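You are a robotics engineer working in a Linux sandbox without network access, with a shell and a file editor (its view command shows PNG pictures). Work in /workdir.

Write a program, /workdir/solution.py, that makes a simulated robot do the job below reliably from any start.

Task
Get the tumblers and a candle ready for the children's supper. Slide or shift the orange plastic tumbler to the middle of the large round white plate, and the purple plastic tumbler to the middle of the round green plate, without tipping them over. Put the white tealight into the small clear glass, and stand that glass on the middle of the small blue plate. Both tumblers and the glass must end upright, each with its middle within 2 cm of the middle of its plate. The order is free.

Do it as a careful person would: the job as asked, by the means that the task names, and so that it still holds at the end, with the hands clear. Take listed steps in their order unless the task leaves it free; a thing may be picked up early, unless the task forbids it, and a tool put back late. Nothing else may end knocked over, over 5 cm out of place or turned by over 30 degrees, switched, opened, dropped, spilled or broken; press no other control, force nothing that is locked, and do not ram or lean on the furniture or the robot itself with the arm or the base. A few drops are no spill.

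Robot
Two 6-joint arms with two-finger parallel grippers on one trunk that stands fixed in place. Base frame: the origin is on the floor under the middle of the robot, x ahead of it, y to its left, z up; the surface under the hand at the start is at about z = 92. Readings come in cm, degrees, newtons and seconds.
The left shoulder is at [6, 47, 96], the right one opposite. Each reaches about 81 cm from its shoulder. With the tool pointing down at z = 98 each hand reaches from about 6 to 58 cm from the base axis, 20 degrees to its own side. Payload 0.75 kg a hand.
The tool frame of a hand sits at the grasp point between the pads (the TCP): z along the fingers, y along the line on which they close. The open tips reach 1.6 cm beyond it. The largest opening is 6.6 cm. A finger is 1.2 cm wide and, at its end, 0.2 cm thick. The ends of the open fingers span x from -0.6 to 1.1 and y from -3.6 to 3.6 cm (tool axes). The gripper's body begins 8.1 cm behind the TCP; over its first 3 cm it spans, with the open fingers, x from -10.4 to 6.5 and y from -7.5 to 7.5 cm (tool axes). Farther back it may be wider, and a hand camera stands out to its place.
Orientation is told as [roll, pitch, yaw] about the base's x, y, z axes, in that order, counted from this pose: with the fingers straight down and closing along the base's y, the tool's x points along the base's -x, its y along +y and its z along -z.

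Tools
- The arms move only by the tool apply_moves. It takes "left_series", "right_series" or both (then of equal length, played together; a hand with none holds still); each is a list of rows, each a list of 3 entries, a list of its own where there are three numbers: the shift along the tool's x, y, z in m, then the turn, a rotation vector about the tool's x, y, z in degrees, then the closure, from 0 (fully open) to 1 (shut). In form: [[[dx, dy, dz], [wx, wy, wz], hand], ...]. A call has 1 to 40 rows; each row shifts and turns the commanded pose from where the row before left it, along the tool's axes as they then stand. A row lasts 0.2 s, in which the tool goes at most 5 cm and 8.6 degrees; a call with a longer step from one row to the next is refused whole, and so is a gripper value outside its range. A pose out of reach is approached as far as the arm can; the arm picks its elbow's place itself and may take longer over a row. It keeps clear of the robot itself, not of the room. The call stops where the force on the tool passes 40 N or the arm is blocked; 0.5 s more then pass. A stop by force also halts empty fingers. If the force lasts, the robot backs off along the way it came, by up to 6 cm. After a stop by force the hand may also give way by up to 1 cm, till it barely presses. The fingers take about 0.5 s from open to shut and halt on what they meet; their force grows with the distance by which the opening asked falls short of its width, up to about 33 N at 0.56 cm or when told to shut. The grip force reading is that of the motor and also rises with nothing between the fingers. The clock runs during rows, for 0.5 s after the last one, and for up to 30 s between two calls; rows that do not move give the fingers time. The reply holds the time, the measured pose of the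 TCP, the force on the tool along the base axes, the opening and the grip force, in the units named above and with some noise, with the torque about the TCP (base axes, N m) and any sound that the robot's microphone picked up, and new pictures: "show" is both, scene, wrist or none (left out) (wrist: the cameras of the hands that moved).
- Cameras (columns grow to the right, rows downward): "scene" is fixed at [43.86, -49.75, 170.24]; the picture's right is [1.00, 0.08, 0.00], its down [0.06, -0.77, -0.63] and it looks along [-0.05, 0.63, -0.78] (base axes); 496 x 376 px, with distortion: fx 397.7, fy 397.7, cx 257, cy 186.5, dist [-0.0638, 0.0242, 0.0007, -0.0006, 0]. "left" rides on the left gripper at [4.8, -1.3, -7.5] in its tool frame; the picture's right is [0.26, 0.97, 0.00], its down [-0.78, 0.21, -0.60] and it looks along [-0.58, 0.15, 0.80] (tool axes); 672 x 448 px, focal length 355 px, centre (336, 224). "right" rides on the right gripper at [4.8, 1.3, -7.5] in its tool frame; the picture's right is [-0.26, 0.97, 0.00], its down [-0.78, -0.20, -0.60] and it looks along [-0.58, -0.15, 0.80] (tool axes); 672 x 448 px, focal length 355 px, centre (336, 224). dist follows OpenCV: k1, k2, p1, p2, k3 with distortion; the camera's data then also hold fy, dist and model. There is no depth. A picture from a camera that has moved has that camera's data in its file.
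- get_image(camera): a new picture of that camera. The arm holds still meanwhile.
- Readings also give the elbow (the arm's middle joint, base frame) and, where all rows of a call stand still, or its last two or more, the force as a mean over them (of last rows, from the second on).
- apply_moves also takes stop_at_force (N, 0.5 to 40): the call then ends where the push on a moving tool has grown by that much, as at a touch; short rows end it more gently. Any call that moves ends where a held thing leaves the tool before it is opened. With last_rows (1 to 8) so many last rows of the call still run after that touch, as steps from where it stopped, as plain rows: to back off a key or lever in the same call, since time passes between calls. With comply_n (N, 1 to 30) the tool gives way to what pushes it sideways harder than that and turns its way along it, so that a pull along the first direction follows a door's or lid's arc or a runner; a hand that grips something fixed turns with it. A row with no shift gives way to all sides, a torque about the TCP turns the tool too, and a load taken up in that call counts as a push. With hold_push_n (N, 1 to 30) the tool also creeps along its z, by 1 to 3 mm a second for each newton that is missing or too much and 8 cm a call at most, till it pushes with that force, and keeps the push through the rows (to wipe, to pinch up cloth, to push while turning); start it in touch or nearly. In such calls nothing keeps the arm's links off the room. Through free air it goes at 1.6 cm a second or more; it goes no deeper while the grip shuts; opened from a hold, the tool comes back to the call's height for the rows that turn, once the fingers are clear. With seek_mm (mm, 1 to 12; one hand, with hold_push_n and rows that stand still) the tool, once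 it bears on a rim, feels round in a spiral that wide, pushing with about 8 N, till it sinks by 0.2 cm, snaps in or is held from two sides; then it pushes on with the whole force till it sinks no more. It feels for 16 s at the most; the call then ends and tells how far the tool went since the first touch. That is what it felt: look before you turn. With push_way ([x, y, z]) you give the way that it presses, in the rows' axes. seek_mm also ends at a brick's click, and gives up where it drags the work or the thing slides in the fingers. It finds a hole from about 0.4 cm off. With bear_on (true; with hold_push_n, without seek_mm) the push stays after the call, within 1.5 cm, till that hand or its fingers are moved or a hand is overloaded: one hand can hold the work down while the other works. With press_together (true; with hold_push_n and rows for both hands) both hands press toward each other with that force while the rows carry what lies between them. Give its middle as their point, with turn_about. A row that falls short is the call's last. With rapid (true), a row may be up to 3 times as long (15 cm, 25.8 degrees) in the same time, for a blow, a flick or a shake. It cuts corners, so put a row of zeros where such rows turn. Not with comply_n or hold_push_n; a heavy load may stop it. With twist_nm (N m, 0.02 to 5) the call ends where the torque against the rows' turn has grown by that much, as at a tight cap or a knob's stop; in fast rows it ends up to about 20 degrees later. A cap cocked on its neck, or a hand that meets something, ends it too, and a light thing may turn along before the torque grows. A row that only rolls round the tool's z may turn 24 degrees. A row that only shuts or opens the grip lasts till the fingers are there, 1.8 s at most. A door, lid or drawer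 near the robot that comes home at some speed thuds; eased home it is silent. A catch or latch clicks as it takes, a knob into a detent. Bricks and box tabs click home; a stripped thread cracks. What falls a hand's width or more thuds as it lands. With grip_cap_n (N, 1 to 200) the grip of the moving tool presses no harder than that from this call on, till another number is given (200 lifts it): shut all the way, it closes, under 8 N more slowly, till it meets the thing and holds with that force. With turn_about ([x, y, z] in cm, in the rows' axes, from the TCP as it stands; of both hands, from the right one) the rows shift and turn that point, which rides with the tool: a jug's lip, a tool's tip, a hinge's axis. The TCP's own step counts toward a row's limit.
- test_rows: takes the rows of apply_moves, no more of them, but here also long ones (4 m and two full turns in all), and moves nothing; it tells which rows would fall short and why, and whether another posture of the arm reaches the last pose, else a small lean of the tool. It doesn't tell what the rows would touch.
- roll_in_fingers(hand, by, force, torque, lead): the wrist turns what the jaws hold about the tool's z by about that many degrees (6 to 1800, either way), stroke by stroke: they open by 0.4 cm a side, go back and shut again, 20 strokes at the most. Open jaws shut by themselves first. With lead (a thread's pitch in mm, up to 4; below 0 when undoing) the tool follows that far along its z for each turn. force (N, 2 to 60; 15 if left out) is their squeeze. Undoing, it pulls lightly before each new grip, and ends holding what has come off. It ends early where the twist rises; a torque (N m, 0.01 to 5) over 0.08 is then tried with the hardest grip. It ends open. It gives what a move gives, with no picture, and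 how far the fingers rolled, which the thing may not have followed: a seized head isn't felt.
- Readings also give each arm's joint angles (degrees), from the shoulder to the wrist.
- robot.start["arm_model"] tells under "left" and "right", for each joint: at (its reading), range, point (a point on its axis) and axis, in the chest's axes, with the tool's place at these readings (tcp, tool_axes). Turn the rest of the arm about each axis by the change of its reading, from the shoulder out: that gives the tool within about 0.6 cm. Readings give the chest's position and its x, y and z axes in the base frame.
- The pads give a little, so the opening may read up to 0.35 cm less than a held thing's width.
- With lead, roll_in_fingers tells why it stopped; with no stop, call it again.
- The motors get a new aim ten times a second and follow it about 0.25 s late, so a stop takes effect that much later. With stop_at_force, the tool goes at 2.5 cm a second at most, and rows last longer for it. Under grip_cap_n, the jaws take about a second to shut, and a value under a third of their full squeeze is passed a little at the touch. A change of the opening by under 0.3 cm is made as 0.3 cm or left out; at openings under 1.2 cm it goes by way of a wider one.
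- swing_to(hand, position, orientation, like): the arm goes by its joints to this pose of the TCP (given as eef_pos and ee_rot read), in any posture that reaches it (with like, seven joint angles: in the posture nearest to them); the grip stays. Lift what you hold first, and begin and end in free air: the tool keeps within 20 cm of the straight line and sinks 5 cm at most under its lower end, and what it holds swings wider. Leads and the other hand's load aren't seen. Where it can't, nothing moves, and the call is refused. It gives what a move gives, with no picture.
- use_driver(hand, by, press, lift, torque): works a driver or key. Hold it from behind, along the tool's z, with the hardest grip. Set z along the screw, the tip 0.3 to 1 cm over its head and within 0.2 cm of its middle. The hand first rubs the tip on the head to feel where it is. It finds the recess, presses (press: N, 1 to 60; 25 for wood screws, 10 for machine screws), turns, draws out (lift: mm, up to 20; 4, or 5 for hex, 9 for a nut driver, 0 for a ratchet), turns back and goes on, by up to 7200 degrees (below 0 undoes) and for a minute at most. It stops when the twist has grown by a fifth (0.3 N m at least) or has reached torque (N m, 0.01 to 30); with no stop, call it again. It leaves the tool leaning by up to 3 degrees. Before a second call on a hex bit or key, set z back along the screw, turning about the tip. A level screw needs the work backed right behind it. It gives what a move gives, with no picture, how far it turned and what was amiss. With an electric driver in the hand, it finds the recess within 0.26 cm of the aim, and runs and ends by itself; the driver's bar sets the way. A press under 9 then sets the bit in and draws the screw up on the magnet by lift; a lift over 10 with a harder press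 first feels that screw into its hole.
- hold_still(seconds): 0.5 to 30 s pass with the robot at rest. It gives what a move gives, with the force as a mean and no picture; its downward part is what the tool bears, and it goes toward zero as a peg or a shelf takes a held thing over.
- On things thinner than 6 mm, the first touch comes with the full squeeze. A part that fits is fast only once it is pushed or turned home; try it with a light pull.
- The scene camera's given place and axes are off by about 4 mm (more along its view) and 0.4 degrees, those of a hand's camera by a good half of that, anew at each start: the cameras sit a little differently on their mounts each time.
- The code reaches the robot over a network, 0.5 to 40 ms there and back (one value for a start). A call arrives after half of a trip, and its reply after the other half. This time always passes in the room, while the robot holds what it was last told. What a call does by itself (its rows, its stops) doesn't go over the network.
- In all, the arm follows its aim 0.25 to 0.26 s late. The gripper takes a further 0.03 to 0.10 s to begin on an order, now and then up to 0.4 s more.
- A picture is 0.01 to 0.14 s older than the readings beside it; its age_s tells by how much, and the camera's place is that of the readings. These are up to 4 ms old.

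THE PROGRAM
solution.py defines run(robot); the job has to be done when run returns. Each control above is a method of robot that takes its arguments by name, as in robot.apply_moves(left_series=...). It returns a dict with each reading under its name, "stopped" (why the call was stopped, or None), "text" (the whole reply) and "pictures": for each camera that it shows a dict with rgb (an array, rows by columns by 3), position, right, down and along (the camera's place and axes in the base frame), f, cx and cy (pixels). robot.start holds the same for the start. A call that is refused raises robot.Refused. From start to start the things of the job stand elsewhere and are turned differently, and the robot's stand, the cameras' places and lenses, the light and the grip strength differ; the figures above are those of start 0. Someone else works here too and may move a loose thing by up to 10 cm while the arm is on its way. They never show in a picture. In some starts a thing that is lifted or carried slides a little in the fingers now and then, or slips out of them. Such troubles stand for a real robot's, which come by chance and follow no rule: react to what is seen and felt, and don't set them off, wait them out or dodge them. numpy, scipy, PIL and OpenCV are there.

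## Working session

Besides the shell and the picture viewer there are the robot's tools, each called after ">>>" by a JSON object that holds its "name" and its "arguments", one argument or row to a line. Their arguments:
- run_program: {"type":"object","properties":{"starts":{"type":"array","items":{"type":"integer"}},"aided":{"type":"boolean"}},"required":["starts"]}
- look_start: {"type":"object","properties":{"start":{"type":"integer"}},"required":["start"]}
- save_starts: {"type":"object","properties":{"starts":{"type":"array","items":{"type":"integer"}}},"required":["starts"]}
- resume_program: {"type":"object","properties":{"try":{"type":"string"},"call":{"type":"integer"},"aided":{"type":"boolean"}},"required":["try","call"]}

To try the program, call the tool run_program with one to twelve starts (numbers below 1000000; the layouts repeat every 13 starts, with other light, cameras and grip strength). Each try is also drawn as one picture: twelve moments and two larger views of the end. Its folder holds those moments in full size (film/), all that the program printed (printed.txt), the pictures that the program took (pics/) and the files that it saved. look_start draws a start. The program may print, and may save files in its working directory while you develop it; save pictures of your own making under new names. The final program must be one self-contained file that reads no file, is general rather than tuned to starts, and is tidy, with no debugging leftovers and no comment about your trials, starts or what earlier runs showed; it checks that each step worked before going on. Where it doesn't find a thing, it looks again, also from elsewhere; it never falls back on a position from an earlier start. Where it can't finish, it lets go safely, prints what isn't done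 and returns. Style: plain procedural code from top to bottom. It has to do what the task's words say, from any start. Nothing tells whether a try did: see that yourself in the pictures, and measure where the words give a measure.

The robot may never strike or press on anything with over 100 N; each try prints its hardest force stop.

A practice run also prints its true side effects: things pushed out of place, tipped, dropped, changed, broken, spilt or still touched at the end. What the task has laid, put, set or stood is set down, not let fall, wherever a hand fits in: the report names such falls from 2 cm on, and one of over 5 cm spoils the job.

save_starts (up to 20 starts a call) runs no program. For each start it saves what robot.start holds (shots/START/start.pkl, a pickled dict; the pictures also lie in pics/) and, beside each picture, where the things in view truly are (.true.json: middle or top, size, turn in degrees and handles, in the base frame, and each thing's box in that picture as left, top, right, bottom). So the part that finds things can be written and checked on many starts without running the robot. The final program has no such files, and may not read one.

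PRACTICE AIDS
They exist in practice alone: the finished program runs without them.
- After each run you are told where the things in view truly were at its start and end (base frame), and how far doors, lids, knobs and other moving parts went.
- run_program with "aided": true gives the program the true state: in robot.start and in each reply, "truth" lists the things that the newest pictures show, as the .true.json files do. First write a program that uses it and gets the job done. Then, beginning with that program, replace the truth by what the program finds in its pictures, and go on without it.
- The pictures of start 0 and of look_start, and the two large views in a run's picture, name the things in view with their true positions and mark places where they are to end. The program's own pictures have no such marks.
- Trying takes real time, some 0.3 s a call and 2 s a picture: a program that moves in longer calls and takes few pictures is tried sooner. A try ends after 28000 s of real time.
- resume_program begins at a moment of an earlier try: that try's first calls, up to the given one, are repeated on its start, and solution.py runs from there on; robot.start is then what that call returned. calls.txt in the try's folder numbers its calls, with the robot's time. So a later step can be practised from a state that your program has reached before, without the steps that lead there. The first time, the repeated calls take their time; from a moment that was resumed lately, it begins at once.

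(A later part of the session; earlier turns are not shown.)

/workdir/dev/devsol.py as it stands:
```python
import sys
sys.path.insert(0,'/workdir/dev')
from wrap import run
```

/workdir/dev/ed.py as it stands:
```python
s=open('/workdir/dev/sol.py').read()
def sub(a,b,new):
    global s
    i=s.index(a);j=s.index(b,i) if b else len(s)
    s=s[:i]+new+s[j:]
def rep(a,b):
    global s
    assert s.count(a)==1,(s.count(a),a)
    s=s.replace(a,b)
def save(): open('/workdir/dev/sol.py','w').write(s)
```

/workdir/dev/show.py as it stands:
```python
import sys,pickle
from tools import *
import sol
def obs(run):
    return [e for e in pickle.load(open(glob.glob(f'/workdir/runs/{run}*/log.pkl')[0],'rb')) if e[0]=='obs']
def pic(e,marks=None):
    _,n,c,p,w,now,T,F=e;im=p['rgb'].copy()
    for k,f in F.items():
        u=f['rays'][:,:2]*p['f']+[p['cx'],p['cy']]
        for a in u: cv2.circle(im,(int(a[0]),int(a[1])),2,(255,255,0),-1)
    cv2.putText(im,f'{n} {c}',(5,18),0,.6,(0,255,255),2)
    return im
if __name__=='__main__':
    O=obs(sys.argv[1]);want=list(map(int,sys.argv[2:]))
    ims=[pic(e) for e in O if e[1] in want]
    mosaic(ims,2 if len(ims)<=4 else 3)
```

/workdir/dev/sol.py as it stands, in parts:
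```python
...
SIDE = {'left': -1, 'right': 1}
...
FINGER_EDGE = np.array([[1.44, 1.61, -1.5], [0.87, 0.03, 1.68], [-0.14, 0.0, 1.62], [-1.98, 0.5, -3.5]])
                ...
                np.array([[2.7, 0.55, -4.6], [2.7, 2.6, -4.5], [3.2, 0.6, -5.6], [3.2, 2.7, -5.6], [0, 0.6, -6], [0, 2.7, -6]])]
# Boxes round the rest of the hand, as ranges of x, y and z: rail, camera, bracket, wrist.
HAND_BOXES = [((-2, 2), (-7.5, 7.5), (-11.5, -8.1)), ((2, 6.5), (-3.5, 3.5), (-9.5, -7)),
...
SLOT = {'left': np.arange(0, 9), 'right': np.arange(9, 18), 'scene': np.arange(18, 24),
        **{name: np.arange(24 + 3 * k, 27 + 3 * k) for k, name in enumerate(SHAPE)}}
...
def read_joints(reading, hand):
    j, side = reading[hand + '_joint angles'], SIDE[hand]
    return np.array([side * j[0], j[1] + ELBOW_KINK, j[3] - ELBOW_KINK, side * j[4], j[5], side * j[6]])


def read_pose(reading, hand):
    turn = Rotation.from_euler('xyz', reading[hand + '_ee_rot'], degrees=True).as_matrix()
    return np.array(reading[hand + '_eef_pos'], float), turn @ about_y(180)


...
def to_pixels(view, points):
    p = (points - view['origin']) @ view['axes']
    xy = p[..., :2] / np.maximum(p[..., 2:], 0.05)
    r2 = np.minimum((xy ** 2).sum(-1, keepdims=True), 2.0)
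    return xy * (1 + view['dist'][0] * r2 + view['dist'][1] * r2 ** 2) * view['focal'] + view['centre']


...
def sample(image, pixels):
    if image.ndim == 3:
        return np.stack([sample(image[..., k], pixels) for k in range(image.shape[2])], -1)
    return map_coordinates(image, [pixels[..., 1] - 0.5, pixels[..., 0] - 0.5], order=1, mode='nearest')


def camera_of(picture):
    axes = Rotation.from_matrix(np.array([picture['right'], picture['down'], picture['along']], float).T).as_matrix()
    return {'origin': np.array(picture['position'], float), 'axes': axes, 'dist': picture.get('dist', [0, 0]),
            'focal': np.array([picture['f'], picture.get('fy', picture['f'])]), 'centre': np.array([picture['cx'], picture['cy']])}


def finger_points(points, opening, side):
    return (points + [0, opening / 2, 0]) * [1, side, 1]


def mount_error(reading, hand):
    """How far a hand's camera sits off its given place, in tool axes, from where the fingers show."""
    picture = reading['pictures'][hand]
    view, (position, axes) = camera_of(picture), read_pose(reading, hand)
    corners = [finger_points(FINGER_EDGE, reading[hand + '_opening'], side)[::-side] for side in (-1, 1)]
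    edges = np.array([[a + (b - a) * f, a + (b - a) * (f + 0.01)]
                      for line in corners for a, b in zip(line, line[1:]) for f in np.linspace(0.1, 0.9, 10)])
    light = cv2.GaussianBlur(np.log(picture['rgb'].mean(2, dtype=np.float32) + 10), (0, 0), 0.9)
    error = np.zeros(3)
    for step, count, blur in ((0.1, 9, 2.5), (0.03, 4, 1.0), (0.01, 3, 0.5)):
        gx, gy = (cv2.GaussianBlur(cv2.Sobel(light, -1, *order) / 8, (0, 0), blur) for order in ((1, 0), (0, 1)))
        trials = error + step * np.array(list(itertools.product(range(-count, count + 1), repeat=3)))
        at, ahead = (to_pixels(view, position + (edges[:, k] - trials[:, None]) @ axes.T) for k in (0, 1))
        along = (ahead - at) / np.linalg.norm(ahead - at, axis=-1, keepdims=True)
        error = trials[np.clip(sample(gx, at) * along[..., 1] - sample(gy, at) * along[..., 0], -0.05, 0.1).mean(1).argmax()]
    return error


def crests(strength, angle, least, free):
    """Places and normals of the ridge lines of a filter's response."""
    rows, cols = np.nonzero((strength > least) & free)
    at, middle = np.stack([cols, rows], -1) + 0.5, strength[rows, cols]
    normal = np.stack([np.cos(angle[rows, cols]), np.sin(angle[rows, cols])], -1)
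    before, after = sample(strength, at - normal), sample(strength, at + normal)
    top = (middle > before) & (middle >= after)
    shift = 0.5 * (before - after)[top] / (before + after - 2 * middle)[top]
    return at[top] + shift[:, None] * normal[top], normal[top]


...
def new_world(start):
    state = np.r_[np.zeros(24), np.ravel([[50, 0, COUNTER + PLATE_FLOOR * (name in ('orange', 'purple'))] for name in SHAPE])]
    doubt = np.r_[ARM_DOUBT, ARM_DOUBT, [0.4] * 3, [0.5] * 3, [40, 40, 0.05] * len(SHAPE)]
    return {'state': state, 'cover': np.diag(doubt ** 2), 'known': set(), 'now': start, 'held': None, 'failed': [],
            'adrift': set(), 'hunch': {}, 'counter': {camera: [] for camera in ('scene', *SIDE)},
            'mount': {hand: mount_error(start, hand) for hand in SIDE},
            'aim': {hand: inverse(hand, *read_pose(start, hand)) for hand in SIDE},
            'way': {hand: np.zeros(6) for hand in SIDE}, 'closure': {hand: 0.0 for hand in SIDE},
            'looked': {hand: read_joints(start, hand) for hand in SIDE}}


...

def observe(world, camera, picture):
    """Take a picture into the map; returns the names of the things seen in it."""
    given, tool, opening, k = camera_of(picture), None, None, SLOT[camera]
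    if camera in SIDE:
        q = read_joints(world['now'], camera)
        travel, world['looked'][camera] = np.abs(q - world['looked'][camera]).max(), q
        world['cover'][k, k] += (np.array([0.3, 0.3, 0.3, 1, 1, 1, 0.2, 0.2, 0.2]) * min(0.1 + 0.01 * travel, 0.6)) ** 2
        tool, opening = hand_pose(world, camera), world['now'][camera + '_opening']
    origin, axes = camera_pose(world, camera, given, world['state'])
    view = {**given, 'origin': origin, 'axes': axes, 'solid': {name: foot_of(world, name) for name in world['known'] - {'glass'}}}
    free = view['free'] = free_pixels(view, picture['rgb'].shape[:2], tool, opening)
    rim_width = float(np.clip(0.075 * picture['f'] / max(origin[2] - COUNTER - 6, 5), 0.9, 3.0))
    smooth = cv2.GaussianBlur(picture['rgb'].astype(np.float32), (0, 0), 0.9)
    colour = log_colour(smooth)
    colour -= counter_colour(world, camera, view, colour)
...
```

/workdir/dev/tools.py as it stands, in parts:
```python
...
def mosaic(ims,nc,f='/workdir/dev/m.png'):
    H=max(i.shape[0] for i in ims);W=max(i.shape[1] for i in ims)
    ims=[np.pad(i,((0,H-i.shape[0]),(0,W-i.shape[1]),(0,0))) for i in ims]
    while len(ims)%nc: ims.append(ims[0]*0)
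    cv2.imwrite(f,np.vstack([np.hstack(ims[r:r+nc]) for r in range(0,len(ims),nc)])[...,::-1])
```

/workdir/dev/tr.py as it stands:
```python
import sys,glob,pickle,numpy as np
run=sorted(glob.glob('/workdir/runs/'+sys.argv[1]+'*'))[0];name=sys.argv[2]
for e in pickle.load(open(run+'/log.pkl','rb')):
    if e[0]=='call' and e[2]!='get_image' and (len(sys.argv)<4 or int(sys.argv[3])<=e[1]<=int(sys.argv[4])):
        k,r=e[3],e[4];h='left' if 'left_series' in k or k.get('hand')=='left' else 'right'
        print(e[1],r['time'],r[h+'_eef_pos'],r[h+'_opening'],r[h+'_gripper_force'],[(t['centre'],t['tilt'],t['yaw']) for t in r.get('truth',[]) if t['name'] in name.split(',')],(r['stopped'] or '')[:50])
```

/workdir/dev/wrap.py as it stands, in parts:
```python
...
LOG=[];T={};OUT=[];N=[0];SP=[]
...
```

View /workdir/dev/m.png

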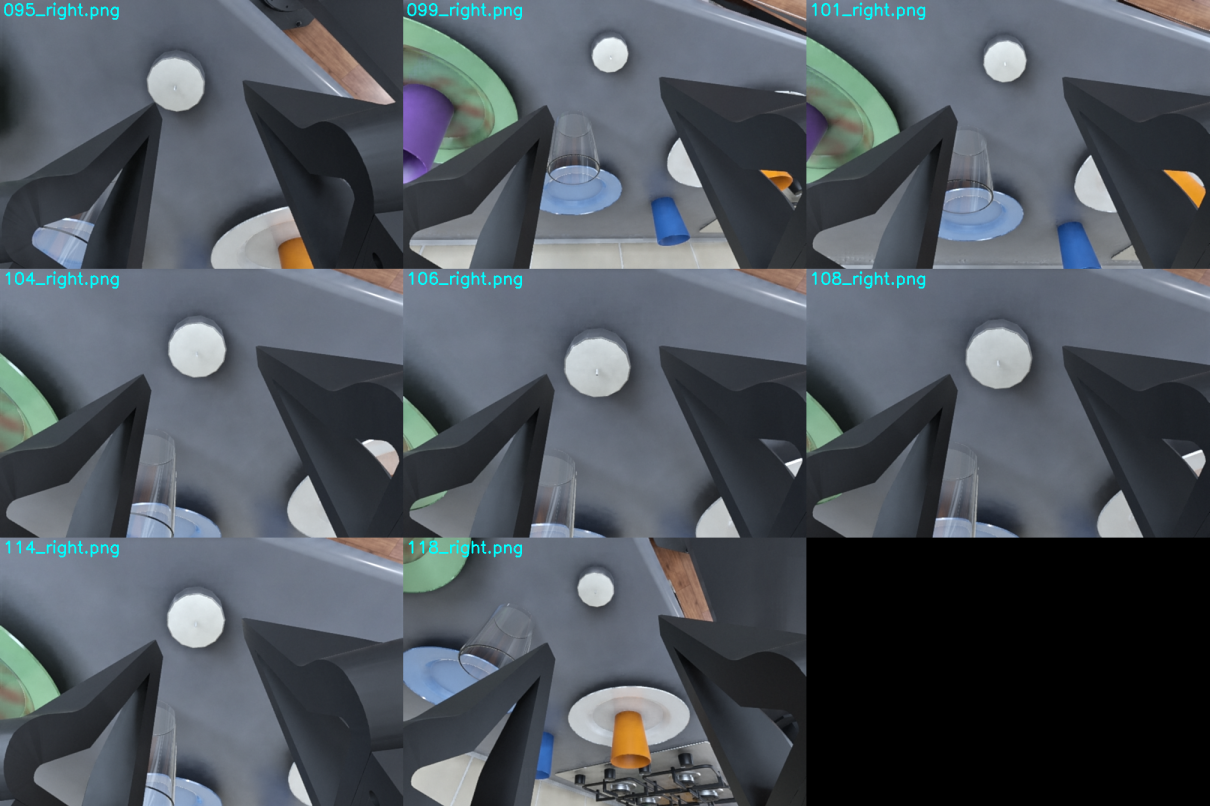

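```bash
cd /workdir; python - <<'E'
s=open('dev/wrap.py').read()
s=s.replace("            N[0]+=1\n","            N[0]+=1\n            if N[0]>LIMIT[0]: raise RuntimeError('call limit')\n").replace("LOG=[];","LIMIT=[400];LOG=[];")
open('dev/wrap.py','w').write(s)
E
cp dev/devsol.py solution.py; echo "import wrap; wrap.LIMIT[0]=112" >> solution.py
```

```text
(no output)
```

>>> {"name": "run_program", "arguments": {
  "starts": [21],
  "aided": true
}}

```text
start 21: the program ran to its end; ended at 205 s after 112 calls; force stops 0; side effects: tealight1 is still touched; picture: runs/018_start21/film.png
truly, at the start (base frame, cm): orange beaker middle [38.7, -2.5, 96.8], turned -90.0 degrees; purple beaker middle [38.7, -38.7, 96.8], turned -90.0 degrees; dirty plate top [38.7, -42.0, 92.5], turned -90.0 degrees; tealight middle [27.3, -22.4, 92.7], turned -137.0 degrees; juice glass middle [39.4, -24.9, 96.0], turned -71.0 degrees; side plate4 top [55.6, -21.7, 92.5], turned -92.0 degrees; green plate middle [38.7, -42.0, 93.1], turned -90.0 degrees; gas hob front left knob middle [35.5, 26.5, 94.0], turned to 0.0 degrees (shut 0.0, open 160.0); gas hob back left knob middle [47.2, 26.5, 94.0], turned to 0.0 degrees (shut 0.0, open 160.0); side plate middle [55.6, -21.7, 93.1], turned -92.0 degrees
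truly, at the end (base frame, cm): orange beaker middle [38.5, 2.4, 96.8], turned -95.0 degrees; plate5 top [38.7, 2.0, 92.5], turned -90.0 degrees; purple beaker middle [39.0, -41.8, 96.8], turned -95.0 degrees; dirty plate top [38.7, -42.0, 92.5], turned -90.0 degrees; tealight middle [28.2, -24.5, 92.7], turned -137.0 degrees; juice glass middle [39.4, -24.9, 96.0], turned -71.0 degrees; side plate4 top [55.6, -21.7, 92.5], turned -92.0 degrees; green plate middle [38.7, -42.0, 93.1], turned -90.0 degrees; dinner plate middle [38.7, 2.0, 93.1], turned -90.0 degrees; side plate middle [55.6, -21.7, 93.1], turned -92.0 degrees; gas hob front left knob middle [35.5, 26.5, 94.0], turned to 0.0 degrees (shut 0.0, open 160.0); gas hob back left knob middle [47.2, 26.5, 94.0], turned to 0.0 degrees (shut 0.0, open 160.0); blue beaker middle [60.7, 0.0, 96.3], turned -90.0 degrees
truly, parts that move: gas hob front left knob turns from 0 (shut) to 160 (open) degrees: 0 at the start, 0 to 0 on the way, 0 at the end; gas hob back left knob turns from 0 (shut) to 160 (open) degrees: 0 at the start, 0 to 0 on the way, 0 at the end
File "/workdir/dev/sol.py", line 684, in <genexpr>
    return all(command(robot, world, hand, robot.apply_moves, **{hand + '_series': rows[first:first + 40]}, **options)
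               ~~~~~~~^^^^^^^^^^^^^^^^^^^^^^^^^^^^^^^^^^^^^^^^^^^^^^^^^^^^^^^^^^^^^^^^^^^^^^^^^^^^^^^^^^^^^^^^^^^^^^^^
  File "/workdir/dev/sol.py", line 664, in command
    world['now'] = control(**arguments)
                   ~~~~~~~^^^^^^^^^^^^^
  File "/workdir/dev/wrap.py", line 13, in f
    if N[0]>LIMIT[0]: raise RuntimeError('call limit')
                      ^^^^^^^^^^^^^^^^^^^^^^^^^^^^^^^^
RuntimeError: call limit

real 607 pics 41 98 moves 468 plans ['ora', 'pur', 'tea', 'tea', 'tea', 'tea'] stops 0 slid 0 lose 0 reach 0 look_at 3
```

```bash
cd /workdir; cp dev/sol.py solution.py; sed -n '/PLAN tealight/,$p' runs/018_start21/dbg.txt | cut -c1-260 | head -60; cd dev; python tr.py 018_start21 tealight 64 112
```

```text
[54] PLAN tealight [ 38.59 -25.93  98.97] ('right', array([0. , 0. , 0.9]), array([  26.32,  -23.48,   92.98, -130.  ,    0.  ]), array([ 49.,   9., 102.,   0.,  68.,   1.]))
[55] travel ['right'] True t 105.3
[57]   obs right wh(0.44,1.00)[-0.7,-1.0,-0.2] gr(0.36,1.00)[-0.9,-1.4,-0.1] bl(0.33,0.92)[-0.7,-1.2,-0.1] or(0.39,1.00)[-0.7,-0.9,0.5] sp(0.67,0.67)[-0.6,-1.1,0.1] te(1.00,1.00)[-1.0,-1.1,0.1] [-0.2, 0.1, 0.4, -1.1, 0.5, -2.1, -0.3, -0.6, -0.4]
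[59]   obs right wh(0.44,1.00)[-0.7,-1.0,-0.2] gr(0.28,1.00)[-0.9,-1.3,-0.1] or(0.67,0.89)[-0.7,-0.9,0.6] sp(0.50,1.00)[-0.6,-1.1,0.1] te(1.00,1.00)[-0.9,-1.1,0.1] [-0.3, 0.2, 0.4, -1.0, 0.5, -2.0, -0.3, -0.5, -0.4]
[60]   glide True [  26.4  -23.5   96.6 -130.     0. ] off [-0.01 -0.08 -0.04  0.16 -0.32] lead [-0.1  0.1 -0.3  0.   0.3 -0.1] op 5.41 0.1
[61]   obs right or(0.31,1.00)[-0.7,-0.9,0.5] te(1.00,1.00)[-0.9,-1.0,0.1] [-0.3, 0.2, 0.5, -1.0, 0.4, -1.9, -0.3, -0.6, -0.3]
[62]   glide True [  26.4  -23.4   94.6 -130.     0. ] off [-0.09  0.04  0.17 -0.09 -0.04] lead [-0.3 -0.2  0.1  0.1 -0.1 -0.3] op 5.41 0.0
[63]   obs right te(1.00,1.00)[-0.9,-1.0,0.1] [-0.3, 0.2, 0.6, -1.0, 0.4, -2.0, -0.3, -0.6, -0.3]
[64]   glide True [  26.4  -23.4   93.  -130.     0. ] off [-0.03  0.05  0.09 -0.24 -0.22] lead [-0.1 -0.  -0.  -0.  -0.   0.1] op 5.41 0.0
[64] come_to ['right', 'tealight'] True t 117.9
[65]   take {'hand': 'right', 'name': 'tealight', 'lean': np.float64(0.18021275542524096), 'offset': array([0.13, 0.12, 0.69]), 'opening': 0.0, 'filled': False, 'slid': False}
[67]   glide True [  26.4  -23.6   96.4 -130.2    0.2] off [-0.12  0.02  0.15 -0.13 -0.  ] lead [-0.  -1.8 -0.8  0.1  0.5  0.1] op 4.24 0.0
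[68]   obs right te(1.00,1.00)[-0.9,-1.0,0.0] [-0.3, 0.2, 0.6, -1.0, 0.4, -2.0, -0.3, -0.5, -0.4]
[68] let_go [] None t 125.6
[68] PLAN tealight [ 38.62 -25.95  98.98] ('right', array([0. , 0. , 0.9]), array([  26.56,  -23.59,   92.92, -150.  ,    0.  ]), array([ 49.,   8., 103.,   1.,  67.,  21.]))
[69] travel ['right'] True t 131.2
[71]   obs right bl!(0.53,0.68)[-0.7,-1.1,-0.1] pu(0.39,0.93)[-0.9,-1.2,0.5] sp(0.83,0.83)[-0.6,-1.0,0.1] gl(0.50,0.60)[-0.8,-1.0,0.1] te(1.00,1.00)[-0.9,-0.9,0.0] [-0.4, 0.2, 0.6, -1.1, 0.4, -2.2, -0.3, -0.6, -0.5]
[73]   obs right bl!(0.50,0.64)[-0.7,-1.1,-0.1] sp(0.50,1.00)[-0.6,-1.0,0.1] gl(0.53,0.79)[-0.8,-1.0,0.1] te(1.00,1.00)[-0.9,-0.9,-0.0] [-0.5, 0.2, 0.6, -1.0, 0.4, -2.2, -0.3, -0.6, -0.5]
[74]   glide True [  26.6  -23.5   96.5 -150.     0. ] off [-0.12  0.03  0.15 -0.04 -0.14] lead [-0.   0.1 -1.   0.1 -0.1 -0. ] op 5.44 0.0
[75]   obs right te(1.00,1.00)[-0.9,-0.9,-0.0] [-0.5, 0.2, 0.7, -1.0, 0.4, -2.2, -0.3, -0.6, -0.5]
[76]   glide True [  26.6  -23.5   94.5 -150.     0. ] off [ 0.05 -0.06 -0.03  0.07 -0.11] lead [ 0.   0.2 -0.1  0.1  0.  -0.1] op 5.44 0.1
[77]   obs right te(1.00,1.00)[-0.9,-0.9,-0.0] [-0.5, 0.2, 0.7, -1.0, 0.4, -2.2, -0.3, -0.6, -0.4]
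[78]   glide True [  26.6  -23.5   92.9 -150.     0. ] off [-0.16 -0.03  0.03  0.16 -0.03] lead [-0.1 -0.1  0.1  0.1 -0.   0.1] op 5.44 0.0
[78] come_to ['right', 'tealight'] True t 143.9
[79]   take {'hand': 'right', 'name': 'tealight', 'lean': np.float64(0.2805608239679405), 'offset': array([-0.15,  0.11,  0.67]), 'opening': 0.0, 'filled': False, 'slid': False}
[81]   glide True [  26.7  -23.6   96.2 -149.9    0.3] off [ 0.09 -0.04  0.18  0.03  0.16] lead [-0.2 -1.7 -0.7  0.5  0.2 -0.3] op 4.24 0.1
[82]   obs right te(1.00,1.00)[-1.0,-1.0,-0.0] [-0.5, 0.2, 0.7, -1.0, 0.4, -2.2, -0.3, -0.6, -0.4]
[82] let_go [] None t 151.8
[82] PLAN tealight [ 38.58 -25.88  99.  ] ('right', array([0. , 0. , 0.9]), array([  27.04,  -24.28,   92.88, -110.  ,    0.  ]), array([ 48.,   8., 104.,   1.,  67., -20.]))
[83] travel ['right'] True t 158.1
[85]   obs right wh(0.72,1.00)[-0.7,-0.9,-0.2] or(0.97,0.97)[-0.7,-0.8,0.6] sp(0.47,1.00)[-0.6,-1.0,0.1] gl(0.31,0.61)[-0.8,-1.0,0.1] te(1.00,1.00)[-0.9,-0.9,-0.0] [-0.4, 0.4, 0.7, -0.6, -0.2, -2.3, -0.3, -0.3, -0.3]
[87]   obs right wh(0.69,1.00)[-0.7,-0.9,-0.2] or(0.69,0.96)[-0.7,-0.8,0.6] sp(0.31,1.00)[-0.6,-1.0,0.1] te(1.00,1.00)[-0.9,-0.9,-0.1] [-0.4, 0.4, 0.7, -0.6, -0.2, -2.3, -0.3, -0.3, -0.3]
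[88]   glide True [  27.1  -24.2   96.4 -110.     0. ] off [-0.12 -0.02  0.1   0.03 -0.06] lead [-0.2 -0.1 -0.7  0.5 -0.1 -0.4] op 5.44 0.1
[89]   obs right wh(0.36,0.93)[-0.8,-0.9,-0.1] or(0.47,1.00)[-0.7,-0.8,0.6] te(1.00,1.00)[-0.8,-0.9,-0.1] [-0.4, 0.5, 0.7, -0.6, -0.3, -2.2, -0.3, -0.3, -0.3]
[90]   glide True [  27.2  -24.2   94.4 -110.     0. ] off [ 0.04 -0.15  0.15 -0.06  0.08] lead [-0.2 -0.1  0.4  0.1 -0.5 -0.3] op 5.44 0.0
[91]   obs right wh(0.36,1.00)[-0.8,-0.9,-0.1] te(1.00,1.00)[-0.8,-0.9,-0.1] [-0.4, 0.5, 0.7, -0.7, -0.3, -2.2, -0.3, -0.3, -0.4]
[92]   glide True [  27.2  -24.2   94.4 -110.     0. ] off [ 0.1   0.08 -0.07  0.31  0.31] lead [-0.1 -0.3  0.2 -0.  -0.5 -0. ] op 5.44 0.0
[93]   obs right wh(0.33,1.00)[-0.8,-0.9,-0.1] te(1.00,1.00)[-0.8,-0.9,-0.1] [-0.4, 0.5, 0.6, -0.7, -0.3, -2.2, -0.3, -0.3, -0.4]
[94]   glide True [  27.2  -24.2   92.8 -110.     0. ] off [-0.02 -0.    0.02 -0.25 -0.04] lead [-0.2 -0.4  0.3  0.3 -0.5 -0.1] op 5.44 0.0
[94] come_to ['right', 'tealight'] True t 171.9
[95]   take {'hand': 'right', 'name': 'tealight', 'lean': np.float64(-0.13230783854182981), 'offset': array([-0.07, -0.04,  0.77]), 'opening': 0.0, 'filled': False, 'slid': False}
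[97]   glide True [  27.1  -24.1   96.2 -110.3   -0.1] off [ 0.1  -0.04  0.21  0.01 -0.  ] lead [-0.2 -1.6 -0.8  0.1  0.1 -0.1] op 4.15 0.2
[98]   obs right wh!(0.36,0.81)[-0.8,-0.9,-0.1] or(0.47,1.00)[-0.7,-0.8,0.6] te(1.00,1.00)[-0.9,-0.9,-0.0] [-0.4, 0.5, 0.6, -0.6, -0.4, -2.3, -0.3, -0.3, -0.4]
[98] let_go [] None t 179.8
[98] PLAN tealight [ 38.57 -25.83  98.99] ('right', array([0. , 0. , 0.9]), array([  27.14,  -24.17,   92.87, -170.  ,    0.  ]), array([ 47.,   7., 104.,   1.,  68.,  39.]))
[99] travel ['right'] True t 186.4
[101]   obs right gr(0.42,1.00)[-1.0,-1.1,-0.1] bl(0.86,0.86)[-0.8,-1.1,-0.1] gl(0.56,0.56)[-0.8,-0.9,0.1] te(1.00,1.00)[-0.9,-0.9,-0.0] [-0.5, 0.3, 0.6, -1.2, 0.6, -2.3, -0.4, -0.5, -0.4]
[103]   obs right bl(0.75,0.75)[-0.8,-1.1,-0.1] gl(0.67,0.67)[-0.8,-0.9,0.1] te(1.00,1.00)[-0.9,-0.9,-0.1] [-0.6, 0.2, 0.6, -1.1, 0.5, -2.4, -0.4, -0.6, -0.5]
[104]   glide True [  27.1  -24.2   96.4 -170.     0. ] off [ 0.01 -0.02  0.11  0.17 -0.05] lead [ 0.  -0.  -0.5  0.1 -0.2  0.2] op 5.35 0.0
[105]   obs right gl(0.33,0.75)[-0.8,-0.9,0.1] te(1.00,1.00)[-0.9,-0.9,-0.1] [-0.7, 0.4, 0.6, -1.0, 0.3, -2.4, -0.5, -0.7, -0.5]
[106]   glide True [  27.1  -24.2   94.5 -170.     0. ] off [ 0.05  0.08 -0.19 -0.07  0.08] lead [ 0.  -0.1  0.1 -0.1 -0.   0.1] op 5.35 0.0
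[107]   obs right te(1.00,1.00)[-0.9,-0.9,-0.1] [-0.7, 0.4, 0.6, -1.0, 0.3, -2.4, -0.5, -0.7, -0.5]
[108]   glide True [  27.1  -24.2   94.4 -170.     0. ] off [ 0.02 -0.    0.12  0.04  0.2 ] lead [-0.2 -0.2 -0.6  0.   0.1 -0. ] op 5.35 0.0
[109]   obs right te(1.00,1.00)[-0.9,-0.9,-0.1] [-0.7, 0.4, 0.6, -1.0, 0.3, -2.4, -0.5, -0.7, -0.5]
[110]   glide True [  27.1  -24.2   92.8 -170.     0. ] off [ 0.03 -0.08  0.01  0.07  0.02] lead [-0.3 -0.2  0.3  0.2 -0.5 -0. ] op 5.35 0.0
[110] come_to ['right', 'tealight'] True t 199.3
[111]   take {'hand': 'right', 'name': 'tealight', 'lean': np.float64(0.23597226940587807), 'offset': array([ 0.04, -0.04,  0.56]), 'opening': 0.0, 'filled': False, 'slid': False}
[113] Traceback (most recent call last):
  File "/workdir/dev/wrap.py", line 46, in run
    try: sol.run(Proxy(robot))
64 117.9 [26.82, -21.95, 95.48] 5.41 0.0 [([27.3, -22.4, 92.7], 0, -137.0)] 
65 122.2 [26.76, -22.1, 95.17] 0.0 25.6 [([27.3, -22.4, 92.7], 0, -137.0)] 
66 123.3 [26.75, -22.1, 95.17] 4.23 0.1 [([27.5, -22.5, 92.8], 2, -137.0)] 
67 124.9 [26.82, -22.07, 98.94] 4.24 0.0 [([27.5, -22.6, 92.7], 0, -137.0)] 
68 125.6 [26.81, -22.04, 99.01] 4.24 0.1 [([27.5, -22.6, 92.7], 0, -137.0)] 
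69 131.2 [24.25, -25.33, 107.85] 4.24 0.1 [([27.5, -22.6, 92.7], 0, -137.0)] 
70 132.3 [24.24, -25.35, 107.85] 5.44 0.0 [([27.5, -22.6, 92.7], 0, -137.0)] 
71 133.1 [24.24, -25.35, 107.85] 5.44 0.0 [([27.5, -22.6, 92.7], 0, -137.0)] 
72 135.7 [25.61, -23.71, 103.79] 5.44 0.1 [([27.5, -22.6, 92.7], 0, -137.0)] 
73 136.5 [25.62, -23.69, 103.76] 5.44 0.0 [([27.5, -22.6, 92.7], 0, -137.0)] 
74 139.1 [27.12, -21.97, 99.25] 5.44 0.0 [([27.5, -22.6, 92.7], 0, -137.0)] 
75 139.8 [27.14, -21.94, 99.24] 5.44 0.1 [([27.5, -22.6, 92.7], 0, -137.0)] 
76 141.4 [26.95, -21.99, 97.04] 5.44 0.1 [([27.5, -22.6, 92.7], 0, -137.0)] 
77 142.2 [26.93, -22.0, 96.99] 5.44 0.0 [([27.5, -22.6, 92.7], 0, -137.0)] 
78 143.9 [27.21, -21.83, 95.42] 5.44 0.0 [([27.5, -22.6, 92.7], 0, -137.0)] 
79 148.4 [27.27, -21.97, 95.16] 0.0 25.8 [([27.3, -22.0, 92.7], 0, -137.0)] 
80 149.5 [27.24, -21.97, 95.17] 4.25 0.2 [([28.0, -23.3, 92.7], 0, -138.0)] 
81 151.1 [27.08, -21.99, 98.93] 4.24 0.1 [([28.0, -23.3, 92.7], 0, -138.0)] 
82 151.8 [27.09, -21.98, 98.97] 4.24 0.0 [([28.0, -23.3, 92.7], 0, -138.0)] 
83 158.1 [24.45, -25.67, 107.56] 4.24 0.1 [([28.0, -23.3, 92.7], 0, -138.0)] 
84 159.2 [24.47, -25.77, 107.58] 5.44 0.1 [([28.0, -23.3, 92.7], 0, -138.0)] 
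85 160.0 [24.46, -25.78, 107.57] 5.44 0.0 [([28.0, -23.3, 92.7], 0, -138.0)] 
86 162.4 [26.15, -24.49, 104.16] 5.44 0.1 [([28.0, -23.3, 92.7], 0, -138.0)] 
87 163.2 [26.19, -24.5, 104.08] 5.44 0.1 [([28.0, -23.3, 92.7], 0, -138.0)] 
88 165.6 [27.37, -22.96, 99.02] 5.44 0.1 [([28.0, -23.3, 92.7], 0, -138.0)] 
89 166.3 [27.39, -22.93, 98.99] 5.44 0.1 [([28.0, -23.3, 92.7], 0, -138.0)] 
90 167.7 [27.25, -23.01, 97.22] 5.44 0.0 [([28.0, -23.3, 92.7], 0, -138.0)] 
91 168.4 [27.24, -23.0, 97.09] 5.44 0.0 [([28.0, -23.3, 92.7], 0, -138.0)] 
92 169.5 [27.38, -23.11, 96.99] 5.44 0.0 [([28.0, -23.3, 92.7], 0, -138.0)] 
93 170.2 [27.4, -23.13, 96.97] 5.44 0.0 [([28.0, -23.3, 92.7], 0, -138.0)] 
94 171.9 [27.44, -22.98, 95.49] 5.44 0.0 [([28.0, -23.3, 92.7], 0, -138.0)] 
95 176.5 [27.37, -22.91, 95.34] 0.0 26.0 [([28.0, -23.3, 92.7], 0, -138.0)] 
96 177.6 [27.33, -22.89, 95.32] 4.15 0.0 [([28.0, -23.3, 92.7], 0, -138.0)] 
97 179.1 [27.16, -23.07, 99.06] 4.15 0.2 [([28.0, -23.3, 92.7], 0, -138.0)] 
98 179.8 [27.17, -23.07, 99.11] 4.15 0.0 [([28.0, -23.3, 92.7], 0, -138.0)] 
99 186.4 [24.7, -26.34, 107.75] 4.15 0.1 [([28.0, -23.3, 92.7], 0, -138.0)] 
100 187.3 [24.69, -26.45, 107.77] 5.35 0.0 [([28.0, -23.3, 92.7], 0, -138.0)] 
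101 188.0 [24.69, -26.44, 107.79] 5.35 0.1 [([28.0, -23.3, 92.7], 0, -138.0)] 
102 190.0 [26.48, -24.27, 104.19] 5.35 0.1 [([28.0, -23.3, 92.7], 0, -138.0)] 
103 190.8 [26.53, -24.17, 104.16] 5.35 0.2 [([28.0, -23.3, 92.7], 0, -138.0)] 
104 192.8 [27.64, -22.74, 99.14] 5.35 0.0 [([28.0, -23.3, 92.7], 0, -138.0)] 
105 193.6 [27.66, -22.73, 99.11] 5.35 0.0 [([28.0, -23.3, 92.7], 0, -138.0)] 
106 195.1 [27.6, -22.75, 96.92] 5.35 0.0 [([28.0, -23.3, 92.7], 0, -138.0)] 
107 195.8 [27.59, -22.82, 96.83] 5.35 0.0 [([28.0, -23.3, 92.7], 0, -138.0)] 
108 196.9 [27.7, -22.65, 97.24] 5.35 0.0 [([28.0, -23.3, 92.7], 0, -138.0)] 
109 197.6 [27.71, -22.63, 97.26] 5.35 0.1 [([28.0, -23.3, 92.7], 0, -138.0)] 
110 199.3 [27.7, -22.59, 95.48] 5.35 0.0 [([28.0, -23.3, 92.7], 0, -138.0)] 
111 203.6 [27.69, -22.61, 95.17] 0.0 0.1 [([28.0, -22.9, 92.7], 0, -138.0)] 
112 204.9 [27.64, -22.56, 95.2] 4.21 0.0 [([28.2, -24.5, 92.7], 0, -137.0)] 
```

```bash
cd /workdir/dev; cat > mnt.py <<'E'
import sys,os
from show import *
from sol import *
np.set_printoptions(suppress=True,precision=2,linewidth=220)
for r in sorted(sum([glob.glob('/workdir/runs/'+a+'*') for a in sys.argv[1:]],[])):
    if not os.path.exists(r+'/log.pkl'): continue
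    O=obs(os.path.basename(r));w=O[0][4]
    tk=[l for l in open(r+'/dbg.txt') if ' take ' in l]
    print(os.path.basename(r),w['mount'],[O[k][3]['f'] for k in (1,2)],[(l.split("'")[3][0]+l.split("'")[7][:2],l.split("'opening': ")[1].split(',')[0]) for l in tk])
E
python mnt.py 014 016 018
python - <<'E'
from show import *
from sol import *
O=obs('018_start21');ims=[]
for e in O:
    if (e[1],e[2]) in ((0,'right'),(63,'right'),(0,'left'),(109,'right')):
        _,n,c,p,w,now,T,F=e;v=camera_of(p);pos,ax=read_pose(now,c);im=p['rgb'].copy()
        for side in (-1,1):
            P=finger_points(FINGER_EDGE,now[c+'_opening'],side)-w['mount'][c]
            u=to_pixels(v,pos+P@ax.T);cv2.polylines(im,[u.astype(np.int32)],False,(255,255,0),1)
        cv2.putText(im,f'{n} {c}',(5,18),0,.6,(0,255,255),2);ims.append(im)
mosaic(ims,2)
E
```

```text
014_start10 {'left': array([ 0.64, -0.13, -1.02]), 'right': array([ 0.02, -0.17, -0.05])} [354.8, 354.8] [('lor', '5.92'), ('rpu', '5.83'), ('rte', '3.68'), ('rgl', '5.39')]
014_start11 {'left': array([0.01, 0.01, 0.05]), 'right': array([ 0.03, -0.07,  0.27])} [354.8, 354.8] [('ror', '5.85'), ('rpu', '5.88'), ('rte', '3.69'), ('rgl', '5.37')]
014_start12 {'left': array([ 0.25,  0.21, -0.03]), 'right': array([ 0.19,  0.11, -0.12])} [354.8, 354.8] [('ror', '5.81'), ('rpu', '5.86'), ('rte', '3.62'), ('rgl', '5.27')]
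014_start2 {'left': array([-0.15, -0.07, -0.2 ]), 'right': array([-0.13, -0.04,  0.24])} [354.8, 354.8] [('lor', '5.85'), ('rpu', '5.64'), ('lte', '3.67'), ('rgl', '5.27')]
014_start8 {'left': array([ 0.29,  0.09, -0.99]), 'right': array([ 0.3 , -0.09, -0.07])} [354.8, 354.8] [('ror', '5.85'), ('rte', '3.64'), ('rgl', '5.35')]
014_start9 {'left': array([-0.14,  0.29, -0.15]), 'right': array([-0.37, -0.09,  0.19])} [354.8, 354.8] [('ror', '5.83'), ('rpu', '5.83'), ('rte', '3.67'), ('rgl', '5.28')]
016_start12 {'left': array([ 0.25,  0.21, -0.03]), 'right': array([ 0.19,  0.11, -0.12])} [354.8, 354.8] [('lor', '5.75'), ('rpu', '5.86'), ('rte', '3.62'), ('rgl', '5.35'), ('rgl', '5.27')]
016_start13 {'left': array([ 0.3 , -0.06, -0.29]), 'right': array([-0.3 ,  0.14,  0.28])} [354.8, 354.8] [('lor', '5.78'), ('rpu', '5.64'), ('lte', '3.67'), ('lgl', '5.34')]
016_start14 {'left': array([-0.21,  0.07,  0.1 ]), 'right': array([ 0.07,  0.11, -0.24])} [354.8, 354.8] [('ror', '5.88'), ('rpu', '5.84'), ('rte', '3.67'), ('rgl', '5.32'), ('rgl', '5.39')]
016_start15 {'left': array([0.21, 0.3 , 0.1 ]), 'right': array([ 0.04,  0.2 , -0.01])} [354.8, 354.8] [('lor', '5.88'), ('rpu', '5.65'), ('lte', '3.67'), ('rgl', '5.4')]
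016_start16 {'left': array([ 0.1 , -0.13,  0.01]), 'right': array([-0.1 , -0.02,  0.28])} [354.8, 354.8] [('ror', '6.03'), ('rpu', '5.76'), ('rte', '3.66'), ('rgl', '5.31')]
016_start5 {'left': array([ 0.12,  0.  , -0.35]), 'right': array([0.06, 0.07, 0.24])} [354.8, 354.8] [('lor', '5.78'), ('lpu', '5.92'), ('lte', '3.64'), ('lgl', '5.38'), ('lgl', '5.63')]
018_start21 {'left': array([ 0.83,  0.12, -0.99]), 'right': array([ 0.81,  0.61, -1.05])} [354.8, 354.8] [('ror', '6.13'), ('rpu', '6.13'), ('rte', '0.0'), ('rte', '0.0'), ('rte', '0.0'), ('rte', '0.0')]
```

View /workdir/dev/m.png

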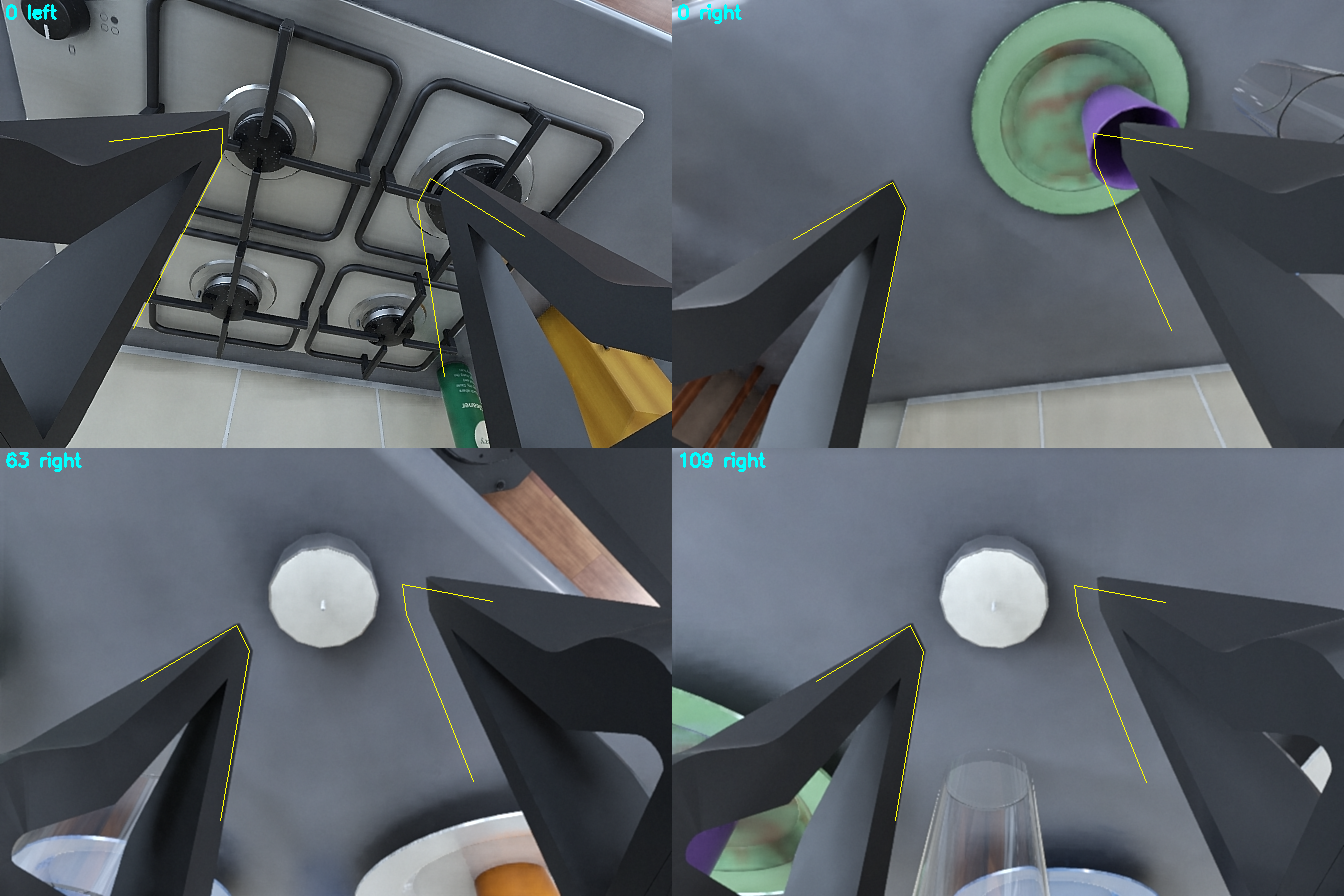

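```bash
cd /workdir/dev; cp sol.py sol_v3.py; python - <<'E'
from ed import *
sub('def mount_error(reading, hand):','def crests(','''def finger_match(reading, hand, picture):
    """How well the fingers' edges fit a hand's picture, for each of the MOUNT_ERRORS."""
    view, (position, axes) = camera_of(picture), read_pose(reading, hand)
    light = cv2.GaussianBlur(np.log(picture['rgb'].mean(2, dtype=np.float32) + 10), (0, 0), 1.3)
    gx, gy, match = cv2.Sobel(light, -1, 1, 0) / 8, cv2.Sobel(light, -1, 0, 1) / 8, 0
    for side in (-1, 1):
        corners = position + finger_points(FINGER_EDGE, reading[hand + '_opening'], side)[::-side] @ axes.T
        for a, b in zip(corners, corners[1:]):
            along = to_pixels(view, b) - to_pixels(view, a)
            across = (gx * along[1] - gy * along[0]) / np.linalg.norm(along)
            points = np.linspace(a, b, 12)[1:-1] - (MOUNT_ERRORS @ axes.T)[:, None]
            match += sample(np.tanh(across / 0.15), to_pixels(view, points)).mean(1) / 6
    return match


''')
rep('''# Boxes round the rest''','''# The shifts from its given place, in tool axes, that are tried for a hand's camera.
MOUNT_ERRORS = np.array(list(itertools.product(np.linspace(-0.6, 0.6, 31), repeat=3)))
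# Boxes round the rest''')
rep('''            'mount': {hand: mount_error(start, hand) for hand in SIDE},
''','''            'mount': {hand: np.zeros(3) for hand in SIDE}, 'matches': {hand: [] for hand in SIDE},
''')
rep('''def observe(world, camera, picture):''','''def calibrate(world, hand, picture):
    """Refine where a hand's camera sits from where the fingers show, over several pictures with different backgrounds."""
    matches, k = world['matches'][hand], SLOT[hand][6:]
    if len(matches) < 12 and not world['held']:
        matches.append(finger_match(world['now'], hand, picture))
        score = np.sum(matches, 0) - 0.2 * (MOUNT_ERRORS ** 2).sum(1)
        mount = np.average(MOUNT_ERRORS, 0, np.exp((score - score.max()) / (0.01 * len(matches))))
        world['cover'][k, k] += ((mount - world['mount'][hand]) ** 2).sum()
        world['mount'][hand] = mount


def observe(world, camera, picture):''')
rep('''    if camera in SIDE:
        q = read_joints(world['now'], camera)
''','''    if camera in SIDE:
        calibrate(world, camera, picture)
        q = read_joints(world['now'], camera)
''')
save()
E
cat > mnt2.py <<'E'
import sys,os,time
from show import *
from sol import *
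from multiprocessing import Pool
np.set_printoptions(suppress=True,precision=2,linewidth=220)
def job(r):
    O=obs(os.path.basename(r));out=[]
    for h in SIDE:
        w=new_world(O[0][5]);ms=[];singles=[];t=time.time()
        for e in O:
            if e[2]!=h or len(w['matches'][h])>=12: continue
            w['now']=e[5];w['held']=e[4]['held'];n=len(w['matches'][h]);calibrate(w,h,e[3])
            if len(w['matches'][h])>n: ms.append(w['mount'][h]);singles.append(w['matches'][h][-1].max())
        ms=np.array(ms)
        out.append(f"{os.path.basename(r)} {h[0]} old{O[0][4]['mount'][h]} final{ms[-1]} n={len(ms)} dev{np.abs(ms-ms[-1]).max(1)[:8]} fit{np.array(singles)[:4]} {(time.time()-t)/len(ms):.2f}s")
    return '\n'.join(out)
if __name__=='__main__':
    R=[r for r in sorted(sum([glob.glob('/workdir/runs/'+a+'*') for a in sys.argv[1:]],[])) if os.path.exists(r+'/log.pkl')]
    with Pool(2) as P:
        for o in P.imap(job,R): print(o,flush=True)
E
python mnt2.py 014 016 018
```

```text
014_start10 l old[ 0.64 -0.13 -1.02] final[ 0.42 -0.14 -0.32] n=6 dev[0.13 0.09 0.04 0.05 0.01 0.  ] fit[0.45 0.91 0.85 0.91] 0.22s
014_start10 r old[ 0.02 -0.17 -0.05] final[-0.   -0.16  0.04] n=12 dev[0.01 0.01 0.02 0.01 0.   0.   0.   0.  ] fit[0.75 0.9  0.92 0.43] 0.25s
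014_start11 l old[0.01 0.01 0.05] final[-0.    0.04  0.11] n=1 dev[0.] fit[0.75] 0.26s
014_start11 r old[ 0.03 -0.07  0.27] final[-0.03 -0.04  0.29] n=12 dev[0.04 0.03 0.03 0.03 0.03 0.02 0.02 0.02] fit[0.65 0.71 0.49 0.64] 0.23s
014_start12 l old[ 0.25  0.21 -0.03] final[0.24 0.2  0.02] n=1 dev[0.] fit[0.54] 0.24s
014_start12 r old[ 0.19  0.11 -0.12] final[ 0.2   0.12 -0.23] n=12 dev[0.01 0.   0.   0.01 0.01 0.01 0.   0.  ] fit[0.79 0.88 0.9  0.39] 0.26s
014_start2 l old[-0.15 -0.07 -0.2 ] final[-0.2  -0.12 -0.11] n=10 dev[0.04 0.   0.02 0.03 0.03 0.02 0.01 0.  ] fit[0.84 0.94 0.91 0.49] 0.24s
014_start2 r old[-0.13 -0.04  0.24] final[-0.16 -0.05  0.14] n=11 dev[0.04 0.04 0.03 0.02 0.01 0.02 0.01 0.01] fit[0.77 0.83 0.9  0.35] 0.27s
014_start8 l old[ 0.29  0.09 -0.99] final[-0.14 -0.18  0.06] n=2 dev[0.47 0.  ] fit[0.4  0.84] 0.24s
014_start8 r old[ 0.3  -0.09 -0.07] final[ 0.24 -0.12 -0.01] n=12 dev[0.04 0.03 0.03 0.03 0.03 0.01 0.01 0.01] fit[0.79 0.53 0.78 0.51] 0.25s
014_start9 l old[-0.14  0.29 -0.15] final[-0.12  0.28 -0.2 ] n=1 dev[0.] fit[0.52] 0.22s
014_start9 r old[-0.37 -0.09  0.19] final[-0.36 -0.12  0.14] n=12 dev[0.02 0.   0.   0.   0.01 0.03 0.02 0.01] fit[0.7  0.9  0.92 0.42] 0.24s
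016_start12 l old[ 0.25  0.21 -0.03] final[0.27 0.16 0.11] n=6 dev[0.09 0.02 0.01 0.01 0.01 0.  ] fit[0.54 0.8  0.79 0.84] 0.23s
016_start12 r old[ 0.19  0.11 -0.12] final[ 0.2   0.11 -0.24] n=12 dev[0.03 0.   0.03 0.01 0.01 0.01 0.02 0.02] fit[0.79 0.88 0.9  0.88] 0.24s
016_start13 l old[ 0.3  -0.06 -0.29] final[ 0.34 -0.08 -0.17] n=12 dev[0.1  0.07 0.06 0.09 0.08 0.08 0.02 0.02] fit[0.75 0.6  0.59 0.49] 0.23s
016_start13 r old[-0.3   0.14  0.28] final[-0.32  0.12  0.25] n=7 dev[0.04 0.   0.   0.01 0.01 0.01 0.  ] fit[0.59 0.83 0.89 0.86] 0.23s
016_start14 l old[-0.21  0.07  0.1 ] final[-0.2   0.08  0.11] n=1 dev[0.] fit[0.54] 0.25s
016_start14 r old[ 0.07  0.11 -0.24] final[ 0.05  0.12 -0.16] n=12 dev[0.05 0.05 0.04 0.04 0.03 0.03 0.04 0.03] fit[0.71 0.91 0.89 0.89] 0.25s
016_start15 l old[0.21 0.3  0.1 ] final[0.16 0.32 0.18] n=12 dev[0.04 0.04 0.02 0.04 0.04 0.04 0.04 0.04] fit[0.85 0.95 0.92 0.94] 0.23s
016_start15 r old[ 0.04  0.2  -0.01] final[-0.04  0.24  0.12] n=11 dev[0.06 0.04 0.02 0.01 0.   0.01 0.01 0.01] fit[0.58 0.84 0.84 0.88] 0.24s
016_start16 l old[ 0.1  -0.13  0.01] final[ 0.19 -0.12 -0.04] n=2 dev[0.07 0.  ] fit[0.63 0.8 ] 0.25s
016_start16 r old[-0.1  -0.02  0.28] final[-0.16 -0.04  0.34] n=12 dev[0.04 0.02 0.01 0.03 0.02 0.01 0.01 0.01] fit[0.7  0.75 0.89 0.92] 0.24s
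016_start5 l old[ 0.12  0.   -0.35] final[ 0.15 -0.04 -0.19] n=12 dev[0.08 0.04 0.02 0.02 0.01 0.   0.01 0.  ] fit[0.73 0.94 0.93 0.94] 0.23s
016_start5 r old[0.06 0.07 0.24] final[0.08 0.08 0.16] n=1 dev[0.] fit[0.66] 0.23s
018_start21 l old[ 0.83  0.12 -0.99] final[ 0.1  -0.12 -0.45] n=2 dev[0.43 0.  ] fit[0.32 0.77] 0.24s
018_start21 r old[ 0.81  0.61 -1.05] final[0.2  0.05 0.02] n=12 dev[0.07 0.04 0.05 0.02 0.01 0.02 0.01 0.01] fit[0.34 0.54 0.49 0.86] 0.23s
```

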